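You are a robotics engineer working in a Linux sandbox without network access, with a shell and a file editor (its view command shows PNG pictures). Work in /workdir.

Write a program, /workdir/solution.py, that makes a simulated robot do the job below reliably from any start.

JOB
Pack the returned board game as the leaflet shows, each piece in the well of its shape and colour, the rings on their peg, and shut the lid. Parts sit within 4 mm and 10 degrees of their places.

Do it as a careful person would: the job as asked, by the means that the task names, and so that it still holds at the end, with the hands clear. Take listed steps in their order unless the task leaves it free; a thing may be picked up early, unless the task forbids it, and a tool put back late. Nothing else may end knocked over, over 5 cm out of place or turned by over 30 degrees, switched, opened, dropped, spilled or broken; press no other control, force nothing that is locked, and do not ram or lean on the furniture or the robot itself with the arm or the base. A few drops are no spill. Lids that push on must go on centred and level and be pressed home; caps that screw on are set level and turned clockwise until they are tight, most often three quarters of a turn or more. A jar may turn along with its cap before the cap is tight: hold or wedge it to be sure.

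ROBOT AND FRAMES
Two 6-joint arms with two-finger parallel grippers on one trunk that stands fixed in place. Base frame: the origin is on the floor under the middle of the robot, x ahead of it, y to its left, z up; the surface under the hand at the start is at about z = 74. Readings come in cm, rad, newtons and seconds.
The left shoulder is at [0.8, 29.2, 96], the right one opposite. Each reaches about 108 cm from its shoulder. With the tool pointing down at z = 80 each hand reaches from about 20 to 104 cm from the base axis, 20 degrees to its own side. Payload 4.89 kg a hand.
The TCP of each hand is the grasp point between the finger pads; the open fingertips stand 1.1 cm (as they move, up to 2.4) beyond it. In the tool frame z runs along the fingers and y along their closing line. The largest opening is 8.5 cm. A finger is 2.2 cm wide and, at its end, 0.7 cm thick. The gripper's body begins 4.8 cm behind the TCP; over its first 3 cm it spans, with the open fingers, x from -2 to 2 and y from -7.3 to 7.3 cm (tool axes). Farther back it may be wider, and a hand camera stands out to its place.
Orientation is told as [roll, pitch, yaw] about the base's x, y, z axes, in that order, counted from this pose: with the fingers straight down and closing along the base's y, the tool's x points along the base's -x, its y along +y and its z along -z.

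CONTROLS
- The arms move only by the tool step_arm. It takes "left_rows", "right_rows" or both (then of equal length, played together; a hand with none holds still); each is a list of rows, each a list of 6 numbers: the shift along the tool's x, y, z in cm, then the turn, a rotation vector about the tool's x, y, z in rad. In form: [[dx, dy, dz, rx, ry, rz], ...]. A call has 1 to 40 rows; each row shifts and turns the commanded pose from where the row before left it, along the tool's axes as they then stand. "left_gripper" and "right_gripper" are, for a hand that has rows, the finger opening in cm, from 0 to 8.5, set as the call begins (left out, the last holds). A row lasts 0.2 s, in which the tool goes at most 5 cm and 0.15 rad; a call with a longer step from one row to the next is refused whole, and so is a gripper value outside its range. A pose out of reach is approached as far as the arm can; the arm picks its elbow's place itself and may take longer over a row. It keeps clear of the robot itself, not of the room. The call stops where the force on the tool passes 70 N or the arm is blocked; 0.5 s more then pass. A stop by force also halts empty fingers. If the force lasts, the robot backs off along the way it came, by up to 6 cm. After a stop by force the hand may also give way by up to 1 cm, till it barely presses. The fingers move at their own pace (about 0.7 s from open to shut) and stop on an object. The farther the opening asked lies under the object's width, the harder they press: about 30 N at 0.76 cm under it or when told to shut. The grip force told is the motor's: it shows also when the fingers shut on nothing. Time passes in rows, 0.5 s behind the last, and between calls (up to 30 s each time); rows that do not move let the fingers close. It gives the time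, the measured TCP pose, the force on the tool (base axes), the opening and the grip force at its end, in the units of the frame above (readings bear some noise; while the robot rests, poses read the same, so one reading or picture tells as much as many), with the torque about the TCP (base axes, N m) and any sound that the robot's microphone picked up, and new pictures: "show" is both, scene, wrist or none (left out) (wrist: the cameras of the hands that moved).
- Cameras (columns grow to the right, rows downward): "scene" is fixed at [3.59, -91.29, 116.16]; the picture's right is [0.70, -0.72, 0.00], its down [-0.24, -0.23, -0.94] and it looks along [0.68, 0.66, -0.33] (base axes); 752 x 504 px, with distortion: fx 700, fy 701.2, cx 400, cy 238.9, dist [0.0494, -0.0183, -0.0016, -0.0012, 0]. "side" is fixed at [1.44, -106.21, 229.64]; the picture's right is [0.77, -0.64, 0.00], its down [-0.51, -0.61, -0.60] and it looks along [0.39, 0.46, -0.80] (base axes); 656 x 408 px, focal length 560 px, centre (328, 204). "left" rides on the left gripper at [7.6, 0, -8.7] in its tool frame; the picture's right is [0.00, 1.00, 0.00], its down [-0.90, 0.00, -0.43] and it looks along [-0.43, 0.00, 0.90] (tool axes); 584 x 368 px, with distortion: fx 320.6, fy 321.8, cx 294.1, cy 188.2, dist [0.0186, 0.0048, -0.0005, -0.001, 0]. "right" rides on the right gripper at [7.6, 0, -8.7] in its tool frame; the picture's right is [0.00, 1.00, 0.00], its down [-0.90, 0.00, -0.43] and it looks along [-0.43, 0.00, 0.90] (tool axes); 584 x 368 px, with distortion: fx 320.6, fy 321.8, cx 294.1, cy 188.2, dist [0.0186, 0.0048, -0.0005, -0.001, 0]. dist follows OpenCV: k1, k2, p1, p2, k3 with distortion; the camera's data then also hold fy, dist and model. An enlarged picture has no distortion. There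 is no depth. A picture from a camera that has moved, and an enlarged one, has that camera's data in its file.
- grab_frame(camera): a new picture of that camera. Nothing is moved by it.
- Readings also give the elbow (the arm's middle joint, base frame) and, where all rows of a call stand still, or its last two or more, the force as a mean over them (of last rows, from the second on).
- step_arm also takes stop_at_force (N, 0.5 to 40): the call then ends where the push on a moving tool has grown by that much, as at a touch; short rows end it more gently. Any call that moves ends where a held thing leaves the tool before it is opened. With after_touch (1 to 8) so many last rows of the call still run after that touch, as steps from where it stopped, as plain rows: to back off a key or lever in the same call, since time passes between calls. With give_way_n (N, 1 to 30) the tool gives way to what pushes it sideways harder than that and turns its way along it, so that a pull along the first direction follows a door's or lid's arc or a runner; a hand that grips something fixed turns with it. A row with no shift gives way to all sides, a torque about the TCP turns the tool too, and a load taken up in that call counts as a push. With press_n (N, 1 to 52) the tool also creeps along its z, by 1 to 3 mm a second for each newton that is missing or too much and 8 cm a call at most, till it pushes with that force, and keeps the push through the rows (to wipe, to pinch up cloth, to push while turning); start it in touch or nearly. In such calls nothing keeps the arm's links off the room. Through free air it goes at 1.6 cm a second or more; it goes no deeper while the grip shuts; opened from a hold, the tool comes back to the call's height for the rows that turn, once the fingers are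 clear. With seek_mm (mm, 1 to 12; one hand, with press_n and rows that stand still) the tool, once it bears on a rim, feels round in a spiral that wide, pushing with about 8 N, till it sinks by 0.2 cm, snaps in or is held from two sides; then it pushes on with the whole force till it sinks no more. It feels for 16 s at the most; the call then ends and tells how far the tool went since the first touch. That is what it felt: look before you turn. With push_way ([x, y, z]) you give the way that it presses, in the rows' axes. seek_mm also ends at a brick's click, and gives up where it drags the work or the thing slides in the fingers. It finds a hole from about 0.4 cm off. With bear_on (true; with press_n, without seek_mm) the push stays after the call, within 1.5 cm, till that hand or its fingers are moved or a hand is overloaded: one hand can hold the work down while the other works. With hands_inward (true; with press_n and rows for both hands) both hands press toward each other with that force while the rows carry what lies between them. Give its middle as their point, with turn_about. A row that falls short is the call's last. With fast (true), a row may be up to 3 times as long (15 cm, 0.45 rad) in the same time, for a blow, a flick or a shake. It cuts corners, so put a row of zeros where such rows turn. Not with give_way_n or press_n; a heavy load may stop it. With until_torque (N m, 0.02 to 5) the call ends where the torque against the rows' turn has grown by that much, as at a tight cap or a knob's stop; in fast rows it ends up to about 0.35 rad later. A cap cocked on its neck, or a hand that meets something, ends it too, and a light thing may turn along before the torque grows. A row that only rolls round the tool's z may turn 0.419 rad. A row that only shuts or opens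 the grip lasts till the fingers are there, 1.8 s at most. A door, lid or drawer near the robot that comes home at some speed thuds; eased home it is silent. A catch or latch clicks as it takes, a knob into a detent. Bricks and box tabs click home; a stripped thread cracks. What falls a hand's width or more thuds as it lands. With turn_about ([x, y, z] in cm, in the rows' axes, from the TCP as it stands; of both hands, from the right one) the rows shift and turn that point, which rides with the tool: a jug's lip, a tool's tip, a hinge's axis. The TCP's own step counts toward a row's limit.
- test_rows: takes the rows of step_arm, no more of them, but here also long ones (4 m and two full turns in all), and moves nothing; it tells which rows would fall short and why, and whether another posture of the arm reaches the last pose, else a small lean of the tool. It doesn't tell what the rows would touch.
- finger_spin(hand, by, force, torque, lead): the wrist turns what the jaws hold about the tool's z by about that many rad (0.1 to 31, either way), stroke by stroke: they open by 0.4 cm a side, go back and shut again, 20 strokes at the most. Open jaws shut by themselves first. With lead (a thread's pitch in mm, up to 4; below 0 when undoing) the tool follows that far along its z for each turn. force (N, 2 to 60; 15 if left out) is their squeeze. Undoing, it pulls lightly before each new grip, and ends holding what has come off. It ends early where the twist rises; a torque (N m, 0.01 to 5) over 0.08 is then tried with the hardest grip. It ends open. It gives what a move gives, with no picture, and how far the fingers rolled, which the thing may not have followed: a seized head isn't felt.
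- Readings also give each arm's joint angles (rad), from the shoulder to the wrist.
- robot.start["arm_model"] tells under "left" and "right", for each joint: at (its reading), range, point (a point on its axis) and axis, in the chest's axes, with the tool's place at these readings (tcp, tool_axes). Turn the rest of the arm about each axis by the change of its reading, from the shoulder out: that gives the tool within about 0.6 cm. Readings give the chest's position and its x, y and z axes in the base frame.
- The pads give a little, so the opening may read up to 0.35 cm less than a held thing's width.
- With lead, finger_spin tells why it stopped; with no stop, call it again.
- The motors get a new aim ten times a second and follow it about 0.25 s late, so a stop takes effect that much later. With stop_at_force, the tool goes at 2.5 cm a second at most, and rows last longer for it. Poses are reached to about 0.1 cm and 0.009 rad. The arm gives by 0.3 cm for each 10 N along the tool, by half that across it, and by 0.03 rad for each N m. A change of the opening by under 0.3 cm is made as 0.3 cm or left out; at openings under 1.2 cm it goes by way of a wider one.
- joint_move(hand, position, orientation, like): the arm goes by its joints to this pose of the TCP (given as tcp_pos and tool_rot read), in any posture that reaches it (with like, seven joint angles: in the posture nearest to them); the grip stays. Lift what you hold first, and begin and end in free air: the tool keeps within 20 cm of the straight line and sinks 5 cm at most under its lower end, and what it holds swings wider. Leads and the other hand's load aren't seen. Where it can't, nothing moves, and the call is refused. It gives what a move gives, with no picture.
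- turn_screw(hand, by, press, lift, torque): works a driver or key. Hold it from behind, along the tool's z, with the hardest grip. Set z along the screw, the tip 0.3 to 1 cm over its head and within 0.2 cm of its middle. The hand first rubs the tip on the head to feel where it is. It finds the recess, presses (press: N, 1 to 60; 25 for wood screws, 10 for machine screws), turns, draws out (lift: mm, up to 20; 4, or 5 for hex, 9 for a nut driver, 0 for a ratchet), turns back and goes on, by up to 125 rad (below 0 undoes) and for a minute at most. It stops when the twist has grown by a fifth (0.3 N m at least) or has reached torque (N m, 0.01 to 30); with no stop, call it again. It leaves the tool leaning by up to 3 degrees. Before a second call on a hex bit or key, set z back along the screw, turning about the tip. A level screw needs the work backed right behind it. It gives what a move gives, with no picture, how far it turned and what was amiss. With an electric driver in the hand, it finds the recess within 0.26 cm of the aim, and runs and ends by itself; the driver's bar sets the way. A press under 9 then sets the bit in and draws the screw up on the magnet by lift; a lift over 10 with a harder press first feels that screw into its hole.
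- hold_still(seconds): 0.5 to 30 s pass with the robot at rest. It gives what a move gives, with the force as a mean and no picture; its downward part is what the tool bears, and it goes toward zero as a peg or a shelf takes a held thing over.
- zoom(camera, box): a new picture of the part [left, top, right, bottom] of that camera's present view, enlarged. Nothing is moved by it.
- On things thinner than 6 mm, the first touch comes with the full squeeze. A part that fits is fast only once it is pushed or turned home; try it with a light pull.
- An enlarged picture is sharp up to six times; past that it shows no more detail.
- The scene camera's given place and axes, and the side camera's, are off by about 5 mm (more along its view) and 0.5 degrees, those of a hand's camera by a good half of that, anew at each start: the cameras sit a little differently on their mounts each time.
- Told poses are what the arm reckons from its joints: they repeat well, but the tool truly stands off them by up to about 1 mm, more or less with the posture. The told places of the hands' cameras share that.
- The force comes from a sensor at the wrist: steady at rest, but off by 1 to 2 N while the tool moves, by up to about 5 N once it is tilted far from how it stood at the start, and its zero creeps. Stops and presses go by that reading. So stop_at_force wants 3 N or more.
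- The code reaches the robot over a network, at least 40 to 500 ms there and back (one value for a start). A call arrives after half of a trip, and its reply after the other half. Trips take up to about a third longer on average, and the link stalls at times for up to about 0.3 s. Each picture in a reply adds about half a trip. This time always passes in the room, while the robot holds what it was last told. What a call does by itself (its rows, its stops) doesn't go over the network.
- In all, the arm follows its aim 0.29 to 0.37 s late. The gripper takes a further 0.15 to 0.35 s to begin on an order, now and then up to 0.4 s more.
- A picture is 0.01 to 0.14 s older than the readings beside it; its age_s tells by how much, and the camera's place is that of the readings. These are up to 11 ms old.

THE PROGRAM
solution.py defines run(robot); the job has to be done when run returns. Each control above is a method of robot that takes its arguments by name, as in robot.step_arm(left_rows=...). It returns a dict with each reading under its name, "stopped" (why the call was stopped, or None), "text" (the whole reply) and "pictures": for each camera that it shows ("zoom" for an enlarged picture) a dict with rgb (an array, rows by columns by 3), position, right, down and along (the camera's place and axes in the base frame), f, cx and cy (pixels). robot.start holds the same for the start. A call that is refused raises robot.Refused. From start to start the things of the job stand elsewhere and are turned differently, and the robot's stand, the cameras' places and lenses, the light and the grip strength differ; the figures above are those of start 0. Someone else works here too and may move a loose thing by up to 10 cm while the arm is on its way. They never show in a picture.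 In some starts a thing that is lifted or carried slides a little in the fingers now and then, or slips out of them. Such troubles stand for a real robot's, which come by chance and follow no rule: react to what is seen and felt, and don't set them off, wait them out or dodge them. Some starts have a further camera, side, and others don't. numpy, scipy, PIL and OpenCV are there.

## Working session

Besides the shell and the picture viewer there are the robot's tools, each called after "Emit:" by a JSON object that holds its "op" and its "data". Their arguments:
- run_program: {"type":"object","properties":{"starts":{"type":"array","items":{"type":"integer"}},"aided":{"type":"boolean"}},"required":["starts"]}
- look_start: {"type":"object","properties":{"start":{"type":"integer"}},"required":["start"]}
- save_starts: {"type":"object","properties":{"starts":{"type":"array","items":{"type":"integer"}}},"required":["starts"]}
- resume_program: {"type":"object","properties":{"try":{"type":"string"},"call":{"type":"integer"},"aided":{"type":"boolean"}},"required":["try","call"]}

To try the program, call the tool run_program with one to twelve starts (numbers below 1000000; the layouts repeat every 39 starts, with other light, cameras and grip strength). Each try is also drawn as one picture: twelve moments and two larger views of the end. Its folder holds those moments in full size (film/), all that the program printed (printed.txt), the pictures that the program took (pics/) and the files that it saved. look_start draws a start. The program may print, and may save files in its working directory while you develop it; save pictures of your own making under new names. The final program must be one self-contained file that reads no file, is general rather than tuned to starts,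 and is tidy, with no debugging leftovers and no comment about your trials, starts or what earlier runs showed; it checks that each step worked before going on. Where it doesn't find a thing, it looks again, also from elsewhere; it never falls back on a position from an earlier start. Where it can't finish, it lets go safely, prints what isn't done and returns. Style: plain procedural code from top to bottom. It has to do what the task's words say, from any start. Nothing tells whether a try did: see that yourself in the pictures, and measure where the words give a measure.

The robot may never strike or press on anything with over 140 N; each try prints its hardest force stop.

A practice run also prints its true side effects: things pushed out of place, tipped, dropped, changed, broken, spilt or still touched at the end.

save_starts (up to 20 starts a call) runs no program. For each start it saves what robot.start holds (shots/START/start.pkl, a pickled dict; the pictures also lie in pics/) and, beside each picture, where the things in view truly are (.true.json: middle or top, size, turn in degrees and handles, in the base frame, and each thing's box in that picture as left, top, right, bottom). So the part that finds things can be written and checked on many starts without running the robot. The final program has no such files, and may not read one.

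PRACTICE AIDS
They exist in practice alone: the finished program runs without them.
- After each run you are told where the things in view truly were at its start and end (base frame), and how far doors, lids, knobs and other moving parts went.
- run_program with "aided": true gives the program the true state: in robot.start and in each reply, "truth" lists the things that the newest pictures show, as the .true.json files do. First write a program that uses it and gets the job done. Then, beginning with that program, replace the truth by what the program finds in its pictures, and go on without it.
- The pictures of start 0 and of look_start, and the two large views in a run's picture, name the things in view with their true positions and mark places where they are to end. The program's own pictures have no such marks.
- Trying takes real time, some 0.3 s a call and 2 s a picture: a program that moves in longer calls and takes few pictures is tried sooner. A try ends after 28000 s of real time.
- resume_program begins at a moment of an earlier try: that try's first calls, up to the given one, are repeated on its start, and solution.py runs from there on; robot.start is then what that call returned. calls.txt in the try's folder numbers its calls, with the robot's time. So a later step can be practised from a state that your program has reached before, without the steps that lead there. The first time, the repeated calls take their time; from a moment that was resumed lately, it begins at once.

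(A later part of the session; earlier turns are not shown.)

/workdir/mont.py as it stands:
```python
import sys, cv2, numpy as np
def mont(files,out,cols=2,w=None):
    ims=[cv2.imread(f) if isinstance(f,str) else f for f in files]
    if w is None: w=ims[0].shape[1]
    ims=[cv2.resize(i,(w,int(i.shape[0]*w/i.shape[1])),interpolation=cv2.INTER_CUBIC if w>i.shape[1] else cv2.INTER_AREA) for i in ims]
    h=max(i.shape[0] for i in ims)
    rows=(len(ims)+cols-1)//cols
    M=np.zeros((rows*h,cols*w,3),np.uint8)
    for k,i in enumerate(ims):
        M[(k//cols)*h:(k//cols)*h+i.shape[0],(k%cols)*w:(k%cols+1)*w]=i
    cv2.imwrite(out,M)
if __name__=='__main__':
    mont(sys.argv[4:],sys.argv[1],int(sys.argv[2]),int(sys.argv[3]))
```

```bash
cd /workdir; ls -R runs/003_start0; cat runs/003_start0/calls.txt | cut -c1-300; head -c 5000 runs/003_start0/printed.txt;  python3 mont.py v/a.png 2 900 runs/003_start0/pics/00[1-9]*.png
```

```text
runs/003_start0:
calls.txt
film
film.png
out.pkl
pics
printed.txt
solution.py

runs/003_start0/film:
00_0s.png
01_0s.png
02_0s.png
03_5s.png
04_5s.png
05_5s.png
06_5s.png
07_5s.png
08_5s.png
09_8s.png
10_8s.png
11_8s.png

runs/003_start0/pics:
000_left.json
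000_left.png
000_right.json
000_right.png
000_scene.json
000_scene.png
000_side.json
000_side.png
001_left.json
001_left.png
002_zoom.json
002_zoom.png
003_zoom.json
003_zoom.png
004_zoom.json
004_zoom.png
007_right.json
007_right.png
008_zoom.json
008_zoom.png
1 2.0 s step_arm
2 2.3 s zoom
3 2.7 s zoom
4 3.1 s zoom
5 5.0 s step_arm
6 7.7 s step_arm
7 8.0 s zoom
[{'name': 'wooden game case', 'centre': [71.5, -15.0, 76.2], 'size': [33.2, 22.2, 4.4], 'yaw': -90.0, 'tilt': 0, 'foot_top_z': [74.0, 78.4]}, {'name': 'purple card pack', 'centre': [61.4, 21.5, 76.1], 'size': [6.4, 1.6, 4.3], 'yaw': 69.0, 'tilt': 0, 'foot_top_z': [74.0, 78.3]}, {'name': 'teal card pack', 'centre': [78.1, -55.4, 76.1], 'size': [6.4, 1.6, 4.3], 'yaw': 179.0, 'tilt': 0, 'foot_top_z': [74.0, 78.3]}, {'name': 'white die', 'centre': [84.0, 6.4, 74.9], 'size': [1.9, 1.9, 1.9], 'yaw': -100.0, 'tilt': 0, 'foot_top_z': [74.0, 75.9]}, {'name': 'white die', 'centre': [70.0, 6.5, 74.9], 'size': [1.9, 1.9, 1.9], 'yaw': -115.0, 'tilt': 0, 'foot_top_z': [74.0, 75.9]}, {'name': 'red boat', 'centre': [55.5, 4.1, 75.3], 'size': [5.2, 2.0, 2.6], 'yaw': -101.0, 'tilt': 0, 'foot_top_z': [74.0, 76.6]}, {'name': 'blue boat', 'centre': [103.5, -30.5, 75.3], 'size': [5.2, 2.0, 2.6], 'yaw': 103.0, 'tilt': 0, 'foot_top_z': [74.0, 76.6]}, {'name': 'green boat', 'centre': [80.3, 16.1, 75.3], 'size': [5.2, 2.0, 2.6], 'yaw': 93.0, 'tilt': 0, 'foot_top_z': [74.0, 76.6]}, {'name': 'yellow boat', 'centre': [60.6, -61.8, 75.3], 'size': [5.2, 2.0, 2.6], 'yaw': 124.0, 'tilt': 0, 'foot_top_z': [74.0, 76.6]}, {'name': 'island tile', 'centre': [54.5, -10.8, 74.9], 'size': [4.2, 3.6, 1.8], 'yaw': -28.0, 'tilt': 0, 'foot_top_z': [74.0, 75.8]}, {'name': 'island tile', 'centre': [64.7, -38.4, 74.9], 'size': [4.2, 3.6, 1.8], 'yaw': -59.0, 'tilt':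 0, 'foot_top_z': [74.0, 75.8]}, {'name': 'island tile', 'centre': [73.3, 16.1, 74.9], 'size': [4.2, 3.6, 1.8], 'yaw': 96.0, 'tilt': 0, 'foot_top_z': [74.0, 75.8]}, {'name': 'life ring', 'centre': [87.8, 16.2, 74.5], 'size': [3.5, 3.5, 1.0], 'yaw': -134.0, 'tilt': 0, 'foot_top_z': [74.0, 75.0]}, {'name': 'life ring', 'centre': [71.7, 24.6, 74.5], 'size': [3.5, 3.5, 1.0], 'yaw': 10.0, 'tilt': 0, 'foot_top_z': [74.0, 75.0]}, {'name': 'life ring', 'centre': [58.3, -45.3, 74.5], 'size': [3.5, 3.5, 1.0], 'yaw': 139.0, 'tilt': 0, 'foot_top_z': [74.0, 75.0]}, {'name': 'sand timer', 'centre': [74.0, -50.0, 76.2], 'size': [2.8, 2.4, 4.4], 'yaw': -94.0, 'tilt': 0, 'foot_top_z': [74.0, 78.4]}]
['Refused', 'start']
time_s: 2.0
left_tcp_pos: [72.0, 22.02, 104.99]
left_tool_rot: [0.003, -0.545, -0.005]
left_wrist_force: [-0.6, -0.4, -0.5]
left_moment: [0.03, -0.11, 0.04]
left_opening: 8.52
left_gripper_force: 0.1
left_joint angles: [0.122, 0.269, 0.0, 1.735, 2.545, 1.634, 0.099]
left_elbow: [17.1, 39.89, 136.99]
right_tcp_pos: [50.48, -45.06, 106.93]
right_tool_rot: [-0.002, -0.002, 0.002]
right_wrist_force: [0.0, -0.1, -0.3]
right_moment: [0.03, 0.0, 0.01]
right_opening: 8.52
right_gripper_force: 0.1
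right_joint angles: [-0.374, -0.145, 0.0, 1.894, 1.751, 1.571, -0.375]
right_elbow: [0.61, -39.12, 138.12]
left joints allow a turn about the tool's z of: [3.142, -2.967]
chest position: [0.01, -0.01, 96.0]
chest axes: [[1.0, 0.0001, -0.0001], [-0.0001, 1.0, 0.0], [0.0001, 0.0, 1.0]]
{'stopped': None, 'text': "time_s: 2.0\nleft_tcp_pos: [72.0, 22.02, 104.99]\nleft_tool_rot: [0.003, -0.545, -0.005]\nleft_wrist_force: [-0.6, -0.4, -0.5]\nleft_moment: [0.03, -0.11, 0.04]\nleft_opening: 8.52\nleft_gripper_force: 0.1\nleft_joint angles: [0.122, 0.269, 0.0, 1.735, 2.545, 1.634, 0.099]\nleft_elbow: [17.1, 39.89, 136.99]\nright_tcp_pos: [50.48, -45.06, 106.93]\nright_tool_rot: [-0.002, -0.002, 0.002]\nright_wrist_force: [0.0, -0.1, -0.3]\nright_moment: [0.03, 0.0, 0.01]\nright_opening: 8.52\nright_gripper_force: 0.1\nright_joint angles: [-0.374, -0.145, 0.0, 1.894, 1.751, 1.571, -0.375]\nright_elbow: [0.61, -39.12, 138.12]\nleft joints allow a turn about the tool's z of: [3.142, -2.967]\nchest position: [0.01, -0.01, 96.0]\nchest axes: [[1.0, 0.0001, -0.0001], [-0.0001, 1.0, 0.0], [0.0001, 0.0, 1.0]]", 'time_s': 2.0, 'left_tcp_pos': [72.0, 22.02, 104.99], 'left_tool_rot': [0.003, -0.545, -0.005], 'left_wrist_force': [-0.6, -0.4, -0.5], 'left_moment': [0.03, -0.11, 0.04], 'left_opening': 8.52, 'left_gripper_force': 0.1, 'left_joint angles': [0.122, 0.269, 0.0, 1.735, 2.545, 1.634, 0.099], 'left_elbow': [17.1, 39.89, 136.99], 'right_tcp_pos': [50.48, -45.06, 106.93], 'right_tool_rot': [-0.002, -0.002, 0.002], 'right_wrist_force': [0.0, -0.1, -0.3], 'right_moment': [0.03, 0.0, 0.01], 'right_opening': 8.52, 'right_gripper_force': 0.1, 'right_joint angles': [-0.374, -0.145, 0.0, 1.894, 1.751, 1.571, -0.375], 'right_elbow': [0.61, -39.12, 138.12], "left joints allow a turn about the tool's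 z of": [3.142, -2.967], 'chest position': [0.01, -0.01, 96.0], 'chest axes': [[1.0, 0.0001, -0.0001], [-0.0001, 1.0, 0.0], [0.0001, 0.0, 1.0]], 'pictures': {'left': {'position': array([ 60.97,  22.13, 108.33]), 'right': array([0.0038, 1.    , 0.0036]), 'down': array([ 0.549 , -0.005 ,  0.8358]), 'along': array([ 0.8358, -0.0012, -0.549 ]), 'f': 320.6, 'cx': 294.1, 'cy': 188.2, 'fy': 321.8, 'dist': array([ 0.0186,  0.0048, -0.0005, -0.001 ,  0.    ]), 'model': 'radial', 'age_s': 0.036, 'rgb': (368, 584, 3)}}}
{'stopped': None, 'text': '2.01
```

View /workdir/v/a.png

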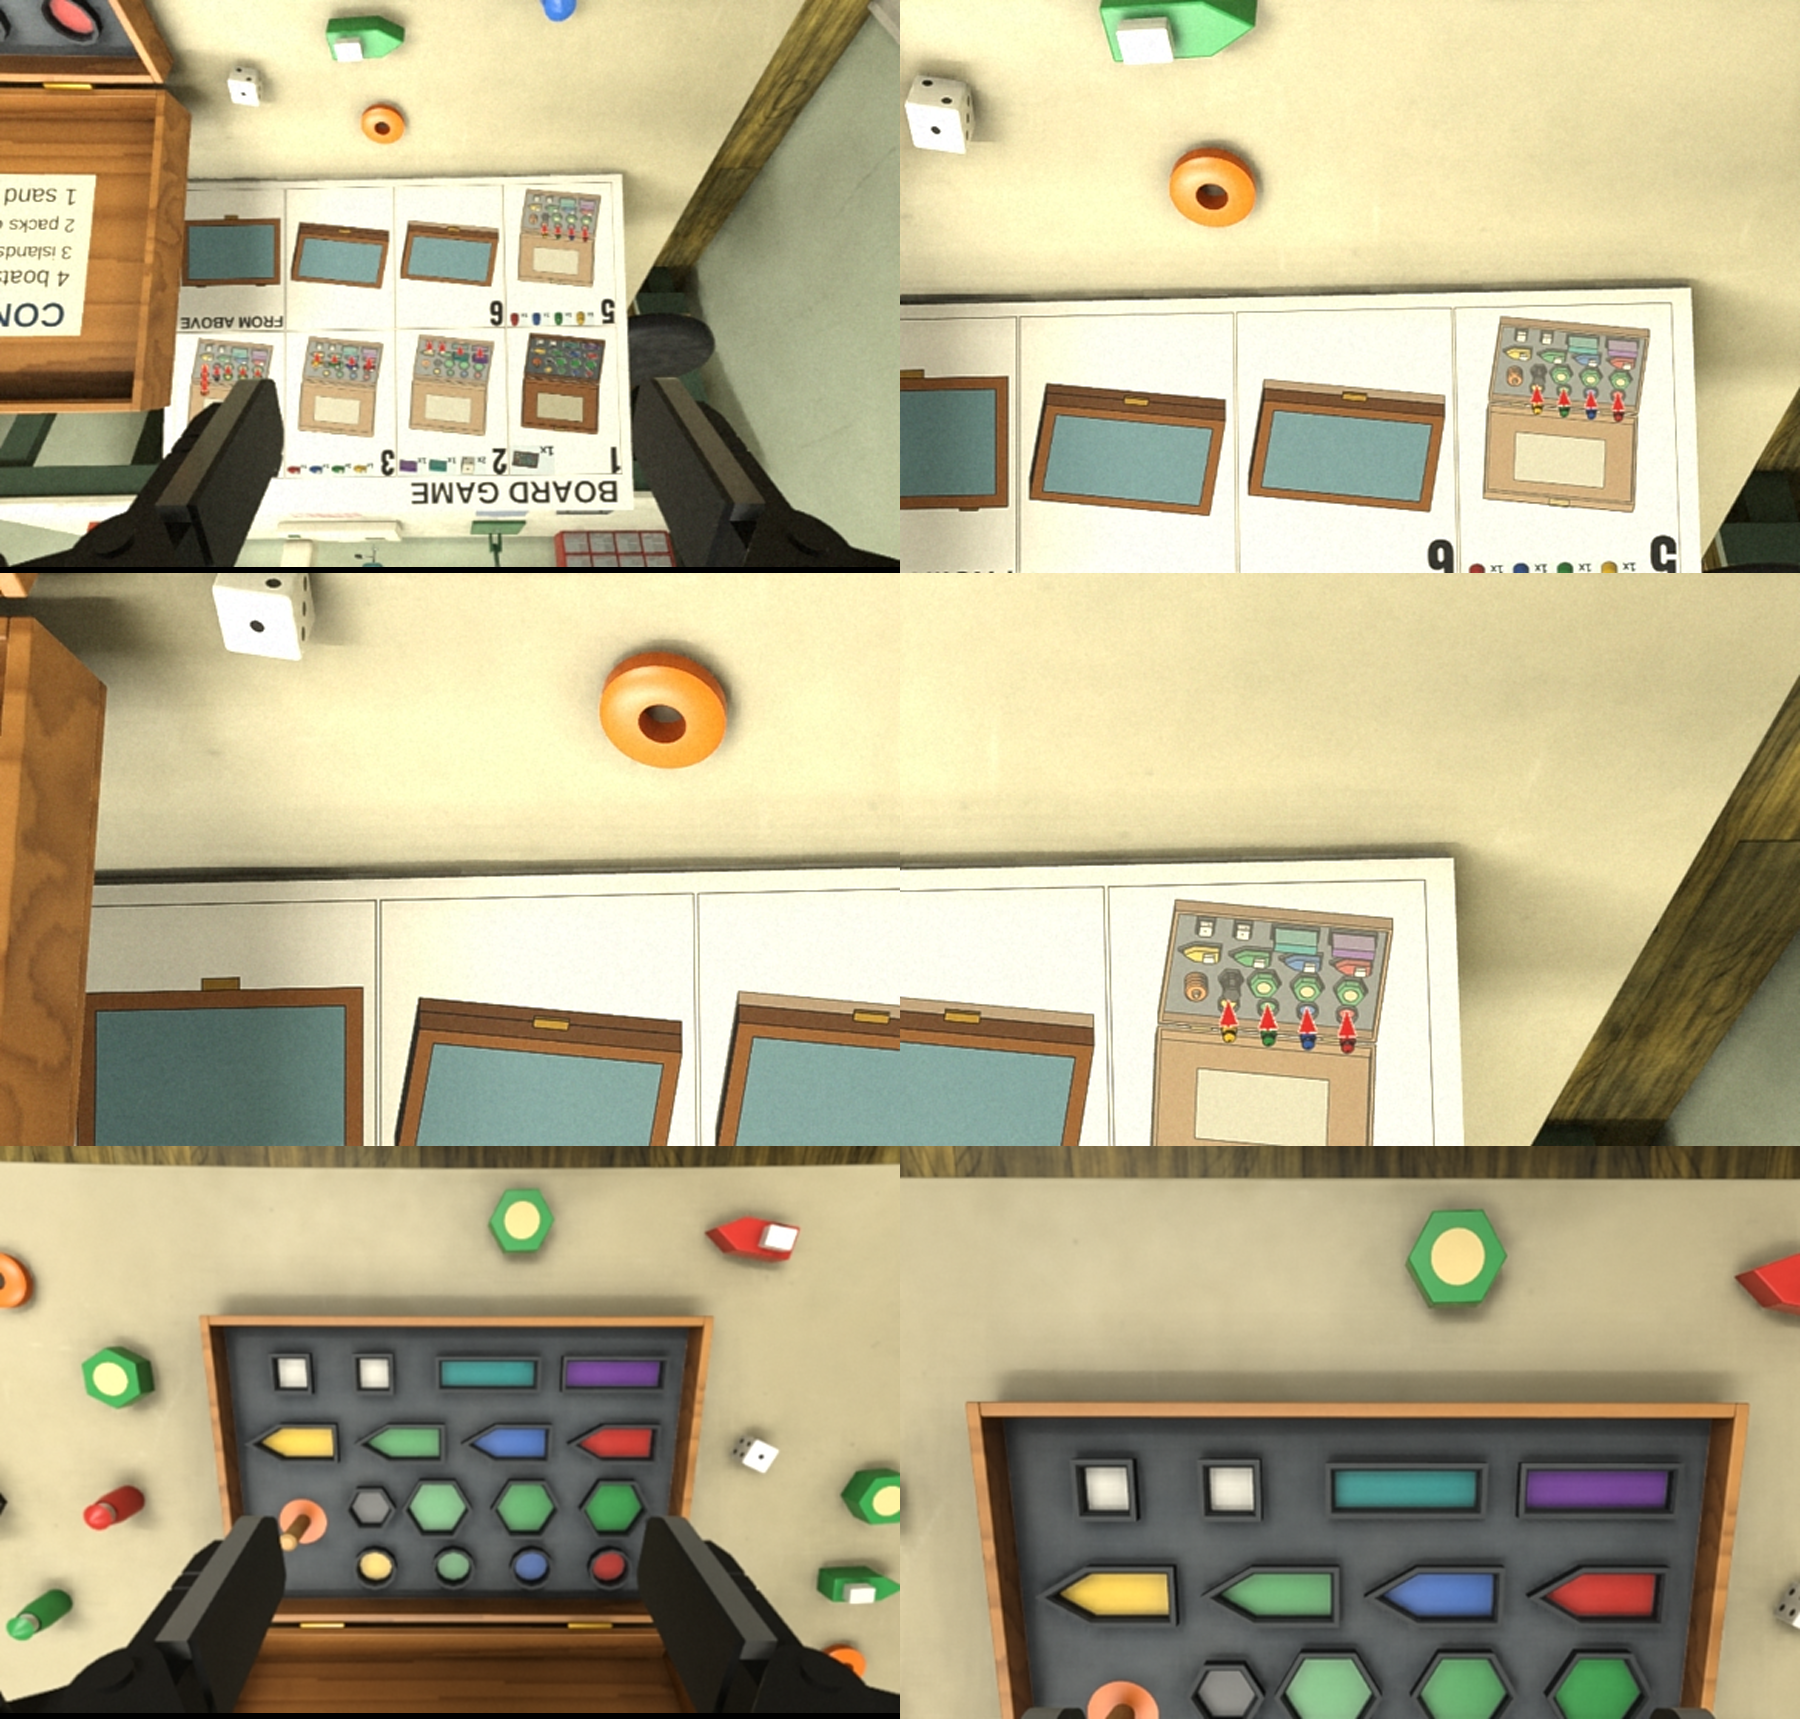

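```bash
cd /workdir; cat > lib0.py <<'E'
import numpy as np, cv2, pickle
from scipy.spatial.transform import Rotation as Rot
R0=np.diag([-1.,1.,-1.])
def rot(rpy): return Rot.from_euler('xyz',rpy).as_matrix()@R0
def proj(c,P):
    P=np.asarray(P,float); d=P-np.array(c['position'])
    x=d@np.array(c['right']);y=d@np.array(c['down']);z=d@np.array(c['along'])
    x=x/z;y=y/z
    if 'dist' in c:
        k1,k2,p1,p2,k3=c['dist'];r=x*x+y*y;g=1+k1*r+k2*r*r+k3*r**3
        x,y=x*g+2*p1*x*y+p2*(r+2*x*x),y*g+p1*(r+2*y*y)+2*p2*x*y
    return np.stack([c['f']*x+c['cx'],c.get('fy',c['f'])*y+c['cy']],-1)
class Rb:
    def __init__(s,robot): s.robot=robot; s.r=robot.start; s.out=[]; s.cam=dict(robot.start['pictures'])
    def move(s,h,p,R,**k):
        r=s.r; p0=np.array(r[h+'_tcp_pos']); Ra=rot(r[h+'_tool_rot']); p=np.array(p,float)
        rv=Rot.from_matrix(Ra.T@R).as_rotvec()
        n=int(max(np.linalg.norm(p-p0)/4,np.linalg.norm(rv)/0.14))+1
        rows=[];Rc=Ra
        for i in range(n):
            rows.append(list(Rc.T@(p-p0)/n)+list(rv/n)); Rc=Rc@Rot.from_rotvec(rv/n).as_matrix()
        rows+=[[0]*6]*2
        s.r=s.robot.step_arm(**{h+'_rows':rows},**k); r=s.r
        print(h,r['time_s'],r['stopped'],r[h+'_tcp_pos'],r[h+'_tool_rot'],r[h+'_wrist_force'],r[h+'_opening'],r[h+'_joint angles'])
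        s.cam.update(r['pictures'])
        if r['pictures']: s.out.append(r)
        return s.r
    def zoom(s,cam,P,k):
        c=s.cam[cam]; u,v=proj(c,P); H,W=c['rgb'].shape[:2]; w,h=W/k/2,H/k/2
        u=np.clip(u,w,W-w);v=np.clip(v,h,H-h)
        r=s.robot.zoom(camera=cam,box=[int(u-w),int(v-h),int(u+w),int(v+h)]); s.out.append(r); return r
    def save(s): pickle.dump(s.out,open('out.pkl','wb'))
E
cat lib0.py > solution.py; cat >> solution.py <<'E'
def run(robot):
    b=Rb(robot)
    b.move('left',[78,22,102.],rot([0,-0.75,0]),show='wrist')
    for box in ([330,150,490,260],[200,150,360,260],[70,150,230,260]):
        b.out.append(robot.zoom(camera='left',box=box))
    b.move('left',[50,30,108.],rot([0,0,0]))
    b.move('right',[66,-15,92.],rot([0,0,0]),show='wrist')
    for P in ([65,-24,75],[65,-12,75],[70,-24,75],[75,-26,76],[75,-16,75],[79,-16,75]):
        b.zoom('right',P,4)
    b.move('right',[66,-15,108.],rot([0,0,0]))
    b.move('right',[66,-50,108.],rot([0,0,0]))
    b.move('right',[62,-50,84.],rot([0,-0.9,0]),show='both')
    for P in ([74,-50,76],[74,-40,76],[78,-55,76],[64.7,-38.4,75]):
        b.zoom('right',P,4)
    b.zoom('scene',[56,-50,90],2)
    b.zoom('scene',[60.6,-61.8,75],6)
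    b.zoom('scene',[74,-26,76],6)
    b.zoom('scene',[88,-15,97],6)
    b.save()
E
```

```text
(no output)
```

Emit:
{"op": "run_program", "data": {"starts": [0]}}

```text
start 0: the program ran to its end; ended at 23 s after 23 calls; force stops 0; side effects: none; picture: runs/004_start0/film.png
truly, at the start (base frame, cm): wooden game case middle [71.5, -15.0, 76.2], turned -90.0 degrees; purple card pack middle [61.4, 21.5, 76.1], turned 69.0 degrees; teal card pack middle [78.1, -55.4, 76.1], turned 179.0 degrees; white die middle [84.0, 6.4, 74.9], turned -100.0 degrees; white die middle [70.0, 6.5, 74.9], turned -115.0 degrees; red boat middle [55.5, 4.1, 75.3], turned -101.0 degrees; blue boat middle [103.5, -30.5, 75.3], turned 103.0 degrees; green boat middle [80.3, 16.1, 75.3], turned 93.0 degrees; yellow boat middle [60.6, -61.8, 75.3], turned 124.0 degrees; island tile middle [54.5, -10.8, 74.9], turned -28.0 degrees; island tile middle [64.7, -38.4, 74.9], turned -59.0 degrees; island tile middle [73.3, 16.1, 74.9], turned 96.0 degrees; life ring middle [87.8, 16.2, 74.5], turned -134.0 degrees; life ring middle [71.7, 24.6, 74.5], turned 10.0 degrees; life ring middle [58.3, -45.3, 74.5], turned 139.0 degrees; sand timer middle [74.0, -50.0, 76.2], turned -94.0 degrees
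truly, at the end (base frame, cm): wooden game case middle [71.5, -15.0, 76.2], turned -90.0 degrees; purple card pack middle [61.4, 21.5, 76.1], turned 69.0 degrees; teal card pack middle [78.1, -55.4, 76.1], turned 179.0 degrees; white die middle [84.0, 6.4, 74.9], turned -100.0 degrees; white die middle [70.0, 6.5, 74.9], turned -115.0 degrees; red boat middle [55.5, 4.1, 75.3], turned -101.0 degrees; blue boat middle [103.5, -30.5, 75.3], turned 103.0 degrees; green boat middle [80.3, 16.1, 75.3], turned 93.0 degrees; yellow boat middle [60.6, -61.8, 75.3], turned 124.0 degrees; island tile middle [54.5, -10.8, 74.9], turned -28.0 degrees; island tile middle [64.7, -38.4, 74.9], turned -59.0 degrees; island tile middle [73.3, 16.1, 74.9], turned 96.0 degrees; life ring middle [87.8, 16.2, 74.5], turned -134.0 degrees; life ring middle [71.7, 24.6, 74.5], turned 10.0 degrees; life ring middle [58.3, -45.3, 74.5], turned 139.0 degrees; sand timer middle [74.0, -50.0, 76.2], turned -94.0 degrees
left 2.6 None [78.02, 22.06, 102.0] [0.007, -0.749, -0.008] [-0.3, 0.0, -1.0] 8.52 [0.117, 0.426, 0.0, 1.735, 2.904, 1.651, 0.079]
left 6.6 None [49.89, 29.93, 107.96] [-0.003, -0.002, 0.0] [-0.2, -0.1, -0.1] 8.52 [-0.031, -0.124, 0.0, 1.848, 1.726, 1.567, -0.031]
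right 9.9 None [66.06, -14.96, 92.02] [0.0, -0.002, 0.002] [-0.2, -0.6, 0.4] 8.52 [0.218, 0.475, 0.0, 1.562, 2.037, 1.571, 0.216]
right 14.2 None [66.01, -15.02, 108.03] [0.0, -0.002, 0.002] [0.1, -0.2, -0.2] 8.52 [0.218, 0.368, 0.0, 1.29, 1.66, 1.571, 0.216]
right 17.2 None [65.86, -50.12, 108.03] [0.002, 0.004, -0.005] [-0.2, -0.2, 0.2] 8.52 [-0.358, 0.241, 0.0, 1.459, 1.695, 1.571, -0.353]
right 19.9 None [62.04, -49.94, 84.0] [-0.003, -0.902, 0.0] [0.6, 0.4, -3.3] 8.52 [-0.571, 0.616, 0.0, 2.423, 3.857, 1.134, -0.379]
```

```bash
cd /workdir; ls runs/004_start0/pics/*.png; python3 - <<'E'
import cv2,glob
from mont import mont
f=sorted(glob.glob('runs/004_start0/pics/*zoom.png'))
mont([cv2.imread(x)[::-1,::-1] for x in f[:3][::1]],'v/a.png',3,660)
mont(f[3:9],'v/b.png',3,640)
mont(f[9:],'v/c.png',3,640)
E
```

```text
runs/004_start0/pics/000_left.png
runs/004_start0/pics/000_right.png
runs/004_start0/pics/000_scene.png
runs/004_start0/pics/000_side.png
runs/004_start0/pics/001_left.png
runs/004_start0/pics/002_zoom.png
runs/004_start0/pics/003_zoom.png
runs/004_start0/pics/004_zoom.png
runs/004_start0/pics/007_right.png
runs/004_start0/pics/008_zoom.png
runs/004_start0/pics/009_zoom.png
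runs/004_start0/pics/010_zoom.png
runs/004_start0/pics/011_zoom.png
runs/004_start0/pics/012_zoom.png
runs/004_start0/pics/014_zoom.png
runs/004_start0/pics/018_right.png
runs/004_start0/pics/018_scene.png
runs/004_start0/pics/019_zoom.png
runs/004_start0/pics/020_zoom.png
runs/004_start0/pics/021_zoom.png
runs/004_start0/pics/022_zoom.png
runs/004_start0/pics/023_zoom.png
runs/004_start0/pics/024_zoom.png
runs/004_start0/pics/025_zoom.png
runs/004_start0/pics/026_zoom.png
```

View /workdir/v/a.png

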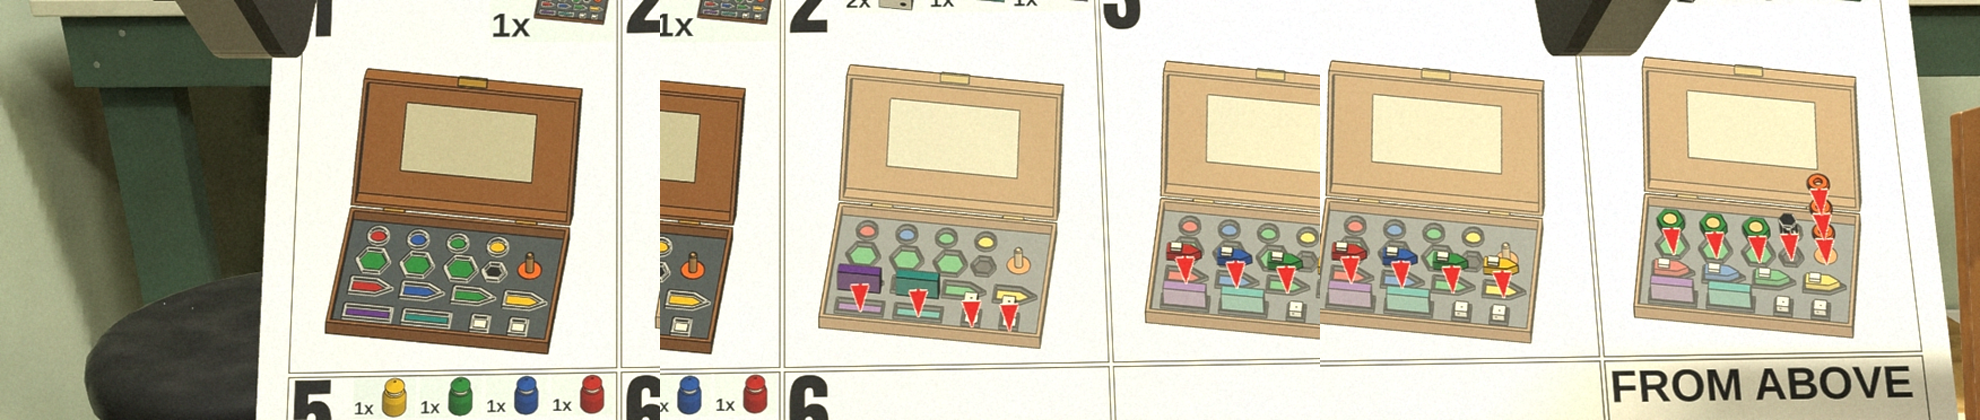

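View /workdir/v/b.png

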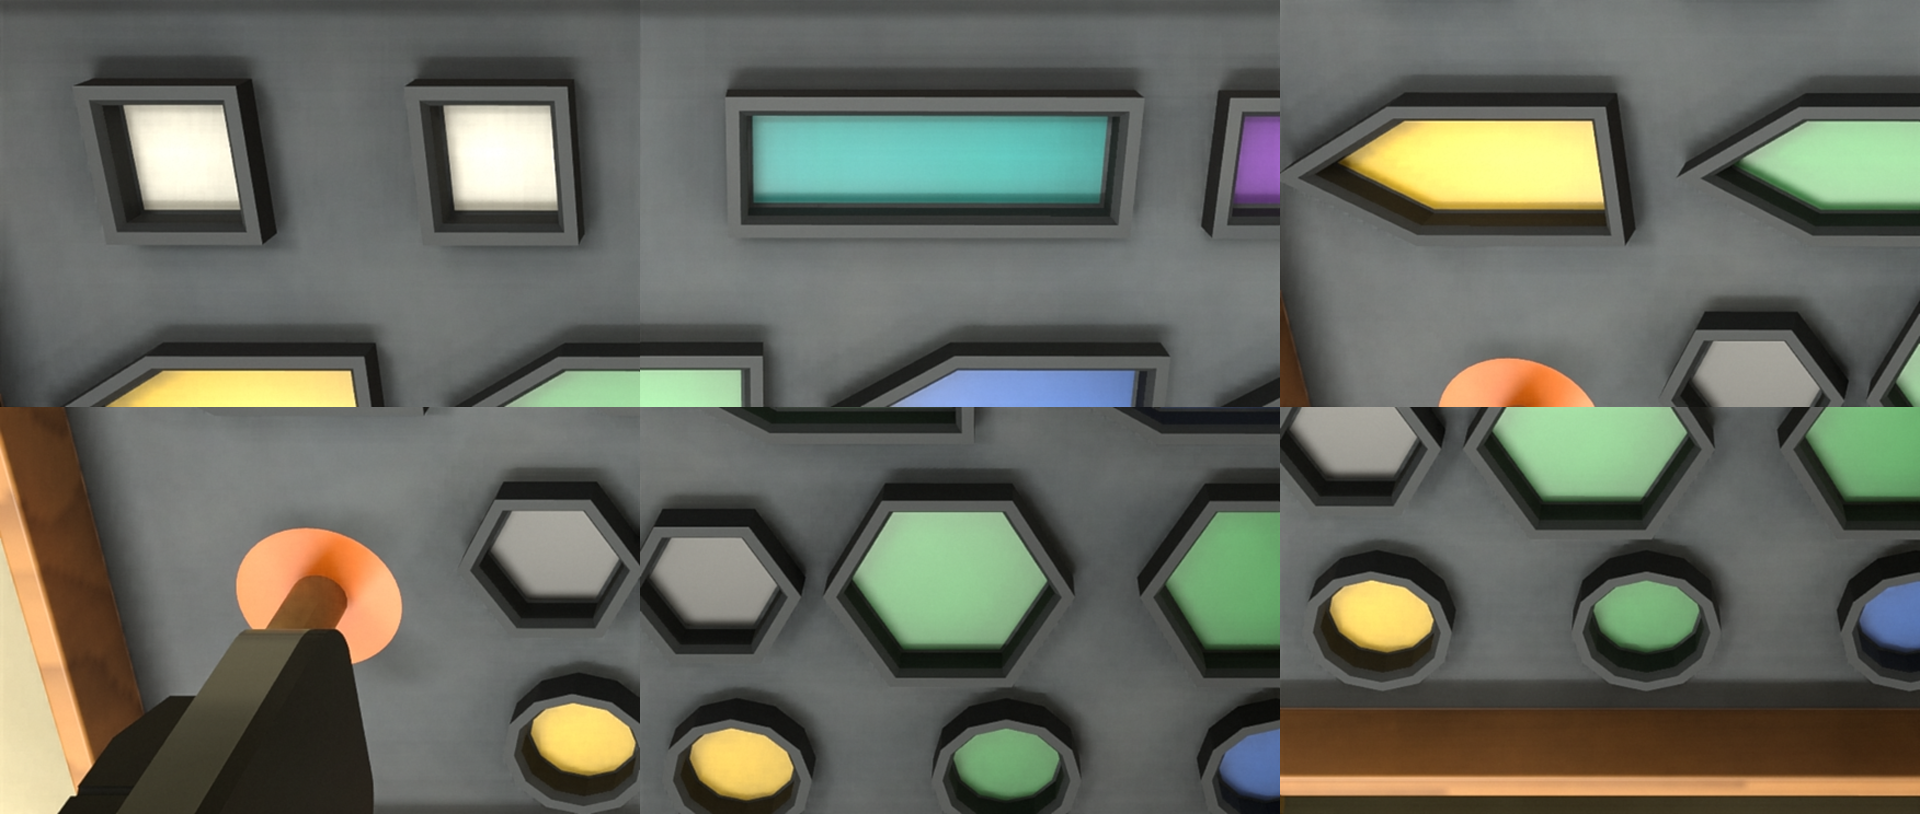

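View /workdir/v/c.png

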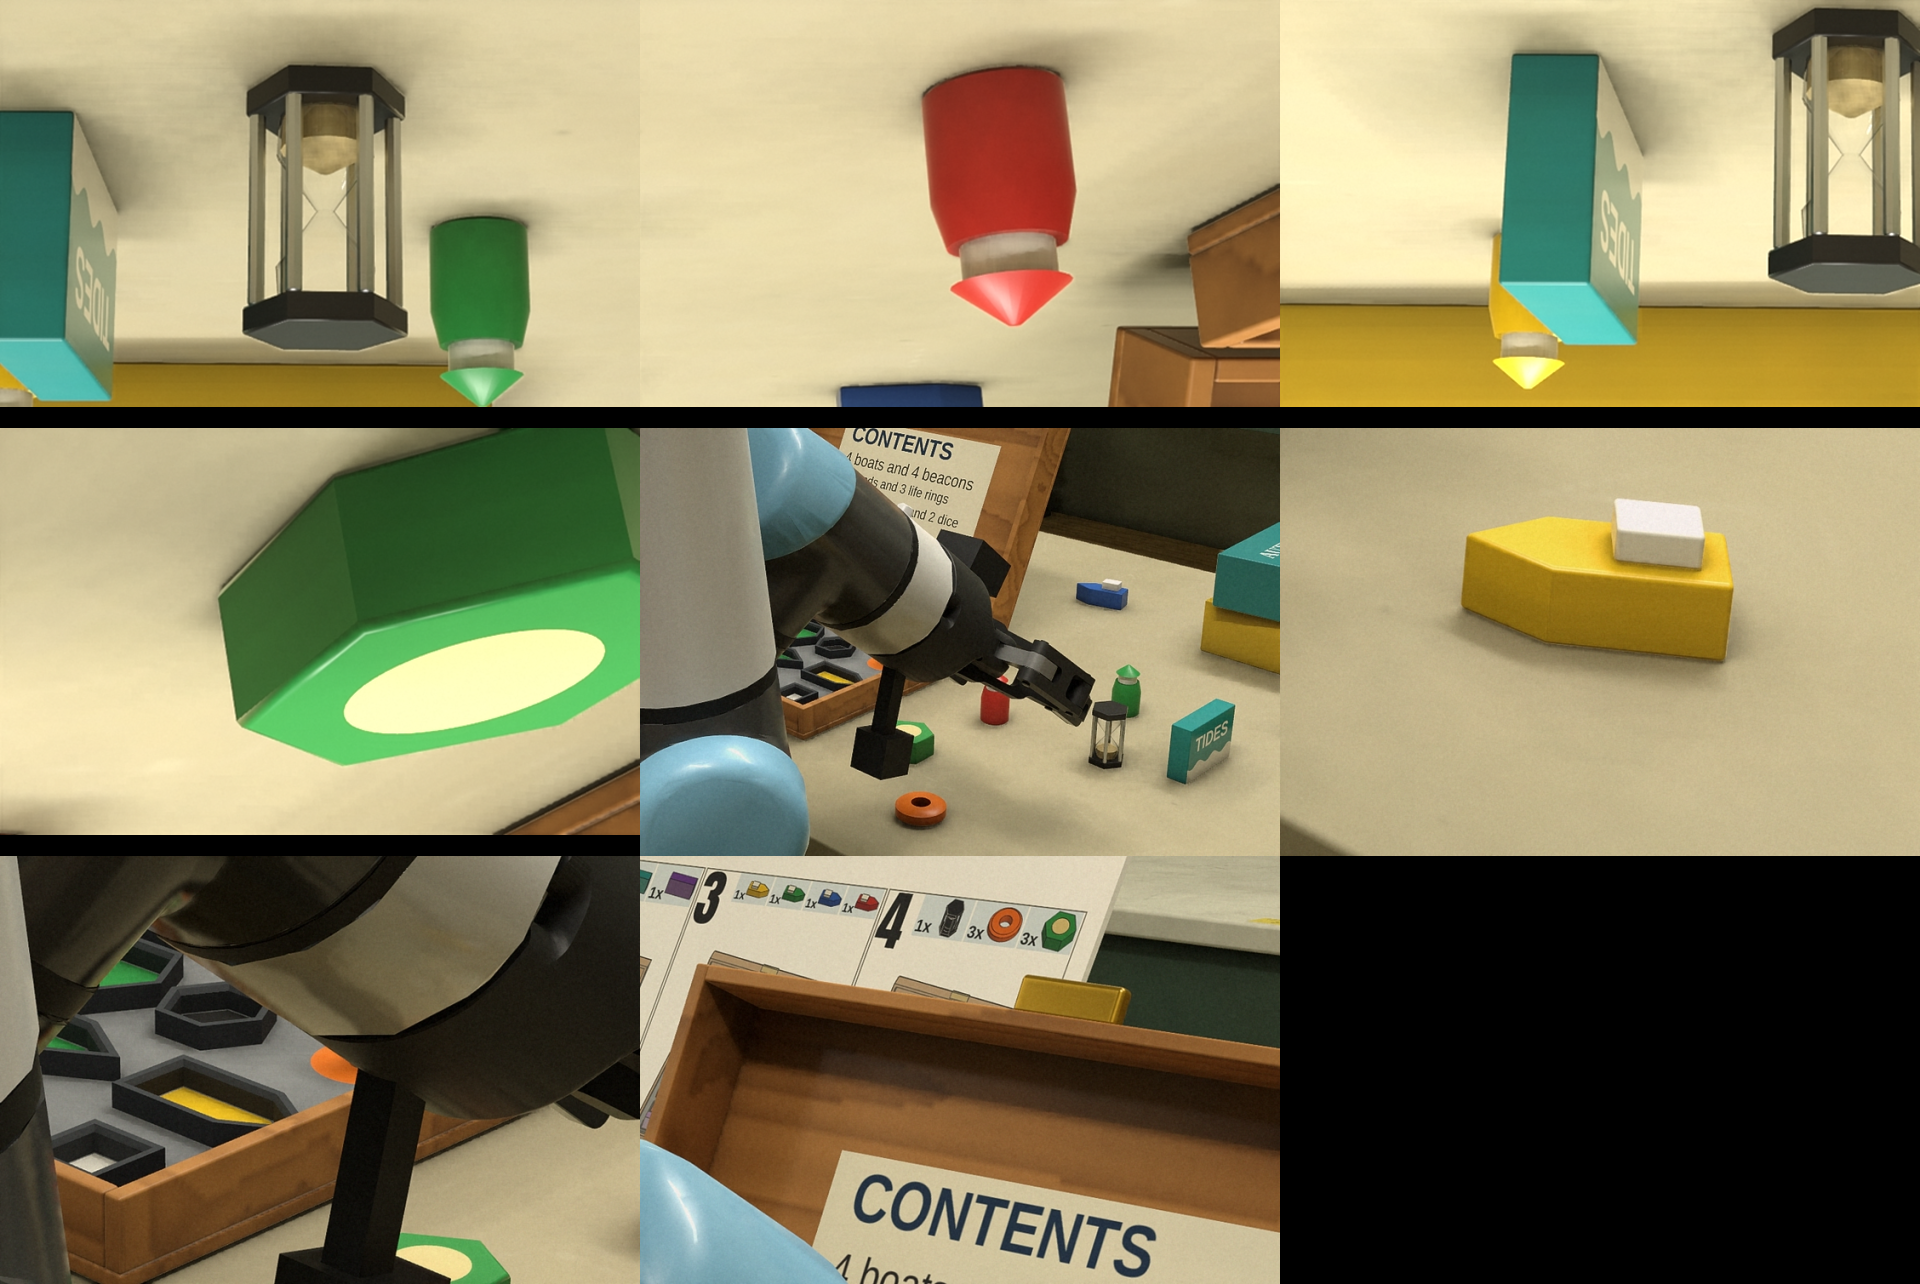

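```bash
cd /workdir; cat lib0.py > solution.py; cat >> solution.py <<'E'
def run(robot):
    b=Rb(robot)
    b.move('left',[45,45,108.],rot([0,0,0]))
    # gripper silhouettes from the scene camera
    c=b.cam['scene']; a=np.arctan2(c['along'][1],c['along'][0])
    P=np.array([50,-46,98.])
    for yaw in (a,a-np.pi/2):
        for op in (8.5,4.0,2.0,0):
            b.move('right',P,rot([0,0,yaw]),right_gripper=op)
            b.move('right',P,rot([0,0,yaw]),show='wrist' if yaw==a else 'none')
            r=b.zoom('scene',P+[0,0,8],2.0 ); r['tcp']=b.r
    b.move('right',[55,-30,108],rot([0,0,0]),right_gripper=8.5)
    C=np.array([70.5,-15,75.])
    def view(yaw,pitch,dist,C=C,zs=()):
        R=rot([0,pitch,yaw]); ax=R@np.array([-0.43,0,0.903]); cam=C-ax*dist; p=cam-R@np.array([7.6,0,-8.7])
        b.move('right',[p[0],p[1],max(p[2],104)],R)
        b.move('right',p,R,show='wrist')
        for Q,k in zs: b.zoom('right',Q,k)
        b.move('right',[p[0],p[1],max(p[2],104)],R)
    zs=[([65,-22,75],3),([65,-7,75],3),([75,-22,75],3),([75,-7,75],3)]
    view(0,0,30,zs=zs)
    view(0,0.44,32,zs=zs)
    view(1.3,0,34,zs=zs)
    view(2.6,0.3,38,zs=zs)
    view(0,0,45)
    view(-1.3,0,34,zs=zs)
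    view(0,-0.45,45,C=np.array([85,-15,88.]),zs=[([89,-15,98],4)])
    view(1.57,-0.3,45,C=np.array([86,-30,88.]),zs=[([89,-15,98],4),([83,-31,78],4)])
    b.save()
E
```

```text
(no output)
```

Emit:
{"op": "run_program", "data": {"starts": [0]}}

```text
start 0: the program ran to its end; ended at 96 s after 73 calls; force stops 0; side effects: none; picture: runs/005_start0/film.png
truly, at the start (base frame, cm): wooden game case middle [71.5, -15.0, 76.2], turned -90.0 degrees; purple card pack middle [61.4, 21.5, 76.1], turned 69.0 degrees; teal card pack middle [78.1, -55.4, 76.1], turned 179.0 degrees; white die middle [84.0, 6.4, 74.9], turned -100.0 degrees; white die middle [70.0, 6.5, 74.9], turned -115.0 degrees; red boat middle [55.5, 4.1, 75.3], turned -101.0 degrees; blue boat middle [103.5, -30.5, 75.3], turned 103.0 degrees; green boat middle [80.3, 16.1, 75.3], turned 93.0 degrees; yellow boat middle [60.6, -61.8, 75.3], turned 124.0 degrees; island tile middle [54.5, -10.8, 74.9], turned -28.0 degrees; island tile middle [64.7, -38.4, 74.9], turned -59.0 degrees; island tile middle [73.3, 16.1, 74.9], turned 96.0 degrees; life ring middle [87.8, 16.2, 74.5], turned -134.0 degrees; life ring middle [71.7, 24.6, 74.5], turned 10.0 degrees; life ring middle [58.3, -45.3, 74.5], turned 139.0 degrees; sand timer middle [74.0, -50.0, 76.2], turned -94.0 degrees
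truly, at the end (base frame, cm): wooden game case middle [71.5, -15.0, 76.2], turned -90.0 degrees; purple card pack middle [61.4, 21.5, 76.1], turned 69.0 degrees; teal card pack middle [78.1, -55.4, 76.1], turned 179.0 degrees; white die middle [84.0, 6.4, 74.9], turned -100.0 degrees; white die middle [70.0, 6.5, 74.9], turned -115.0 degrees; red boat middle [55.5, 4.1, 75.3], turned -101.0 degrees; blue boat middle [103.5, -30.5, 75.3], turned 103.0 degrees; green boat middle [80.3, 16.1, 75.3], turned 93.0 degrees; yellow boat middle [60.6, -61.8, 75.3], turned 124.0 degrees; island tile middle [54.5, -10.8, 74.9], turned -28.0 degrees; island tile middle [64.7, -38.4, 74.9], turned -59.0 degrees; island tile middle [73.3, 16.1, 74.9], turned 96.0 degrees; life ring middle [87.8, 16.2, 74.5], turned -134.0 degrees; life ring middle [71.7, 24.6, 74.5], turned 10.0 degrees; life ring middle [58.3, -45.3, 74.5], turned 139.0 degrees; sand timer middle [74.0, -50.0, 76.2], turned -94.0 degrees
ht 50.8 None [73.53, -15.02, 104.07] [-0.003, 0.442, -0.007] [-1.0, -0.9, 0.9] 8.52 [0.171, 0.929, 0.0, 0.419, 0.911, 1.499, 0.161]
right 54.0 None [68.65, -21.75, 103.97] [0.004, 0.0, 1.299] [-0.3, -0.6, 0.3] 8.52 [0.106, 0.386, 0.0, 1.368, 1.752, 1.569, -1.192]
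right 55.6 None [68.66, -21.75, 96.97] [-0.006, 0.004, 1.298] [0.0, -0.2, 0.6] 8.52 [0.11, 0.428, 0.0, 1.496, 1.927, 1.576, -1.189]
right 58.9 None [68.57, -21.79, 104.0] [0.002, -0.004, 1.302] [0.1, 0.1, 0.0] 8.52 [0.106, 0.382, 0.0, 1.374, 1.756, 1.567, -1.196]
right 62.1 None [71.19, -15.41, 104.02] [0.0, 0.303, 2.6] [0.6, -0.3, -1.1] 8.52 [0.271, 0.417, 0.0, 1.407, 2.037, 1.789, -2.353]
right 63.5 None [71.19, -15.39, 102.07] [0.0, 0.303, 2.6] [0.4, -0.4, -1.2] 8.52 [0.271, 0.429, 0.0, 1.44, 2.082, 1.789, -2.353]
right 66.6 None [71.15, -15.41, 104.01] [-0.002, 0.295, 2.601] [0.3, -0.2, -1.0] 8.52 [0.269, 0.417, 0.0, 1.405, 2.03, 1.78, -2.354]
right 71.6 None [58.78, -15.0, 106.91] [0.0, 0.0, 0.002] [-0.1, -0.2, 0.1] 8.52 [0.244, 0.215, 0.0, 1.52, 1.735, 1.571, 0.243]
right 73.1 None [58.79, -15.0, 106.91] [0.0, 0.0, 0.003] [-0.1, -0.1, 0.2] 8.52 [0.244, 0.216, 0.0, 1.52, 1.735, 1.571, 0.243]
right 74.7 None [58.79, -15.01, 107.0] [0.0, 0.0, -0.005] [0.1, 0.2, 0.0] 8.52 [0.244, 0.215, 0.0, 1.517, 1.731, 1.571, 0.251]
right 77.9 None [68.48, -8.24, 103.92] [-0.004, 0.002, -1.301] [-0.1, -0.4, 0.4] 8.52 [0.305, 0.515, 0.0, 1.18, 1.691, 1.569, 1.604]
right 79.5 None [68.68, -8.26, 96.99] [-0.002, -0.007, -1.299] [-0.2, -0.5, 0.3] 8.52 [0.307, 0.553, 0.0, 1.3, 1.852, 1.578, 1.606]
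right 82.8 None [68.57, -8.24, 104.0] [0.003, 0.005, -1.298] [-0.3, -0.4, 0.1] 8.52 [0.304, 0.513, 0.0, 1.182, 1.698, 1.566, 1.602]
right 86.0 None [60.53, -15.01, 111.64] [-0.002, -0.45, -0.002] [0.8, 0.1, -1.7] 8.52 [0.29, 0.065, 0.0, 1.744, 2.241, 1.698, 0.265]
right 87.5 None [60.54, -15.01, 111.64] [-0.002, -0.45, -0.004] [0.9, 0.0, -1.6] 8.52 [0.29, 0.065, 0.0, 1.744, 2.241, 1.698, 0.265]
right 89.4 None [60.54, -15.01, 111.64] [-0.002, -0.45, 0.005] [0.8, -0.2, -1.8] 8.52 [0.288, 0.063, 0.0, 1.745, 2.241, 1.695, 0.255]
right 92.7 None [85.5, -49.93, 114.9] [-0.009, -0.302, 1.546] [0.0, 0.9, 0.5] 8.52 [-0.356, 1.002, 0.0, 0.033, 0.941, 1.285, -1.915]
right 93.7 None [85.47, -50.08, 114.8] [-0.005, -0.302, 1.544] [0.3, 0.3, 1.3] 8.52 [-0.358, 1.009, 0.0, 0.019, 0.934, 1.285, -1.916]
right 95.6 None [85.47, -50.21, 114.81] [-0.009, -0.302, 1.553] [-0.1, 0.6, 0.7] 8.52 [-0.36, 1.009, 0.0, 0.019, 0.932, 1.285, -1.927]
```

```bash
cd /workdir; cat > g.py <<'E'
import pickle,numpy as np,cv2
from lib0 import *
from mont import mont
o=pickle.load(open('runs/005_start0/out.pkl','rb'))
ims=[]
k=0
for r in o:
    if 'tcp' in r:
        c=r['pictures']['zoom']; t=r['tcp']; p=np.array(t['right_tcp_pos']);R=rot(t['right_tool_rot'])
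        ax=1 if k<4 else 0
        S=20
        a,z=np.meshgrid(np.arange(-12*S,12*S)/S,np.arange(-19*S,4*S)/S)
        P=p+a[...,None]*R[:,ax]+z[...,None]*R[:,2]
        uv=proj(c,P).astype(np.float32)
        im=cv2.remap(np.ascontiguousarray(c['rgb'][...,::-1]),uv[...,0],uv[...,1],cv2.INTER_LINEAR)
        im=(255*(im/255.)**0.55).astype(np.uint8)
        for g in range(-12,12,2):
            cv2.line(im,((g+12)*S,0),((g+12)*S,999),(0,255,255) if g==0 else (255,120,0),1); cv2.putText(im,str(g),((g+12)*S+2,12),0,.4,(0,0,255))
        for g in range(-18,4,2):
            cv2.line(im,(0,(g+19)*S),(999,(g+19)*S),(0,255,255) if g==0 else (255,120,0),1); cv2.putText(im,str(g),(2,(g+19)*S-2),0,.4,(0,0,255))
        ims.append(im);k+=1; print(t['right_opening'])
mont(ims,'v/a.png',4,480)
w=[np.ascontiguousarray(r['pictures']['right']['rgb'][...,::-1]) for r in o if 'right' in r['pictures']]
mont(w,'v/b.png',4,480)
E
python3 g.py
```

```text
8.52
4.04
1.96
0.0
8.52
4.04
2.04
0.0
```

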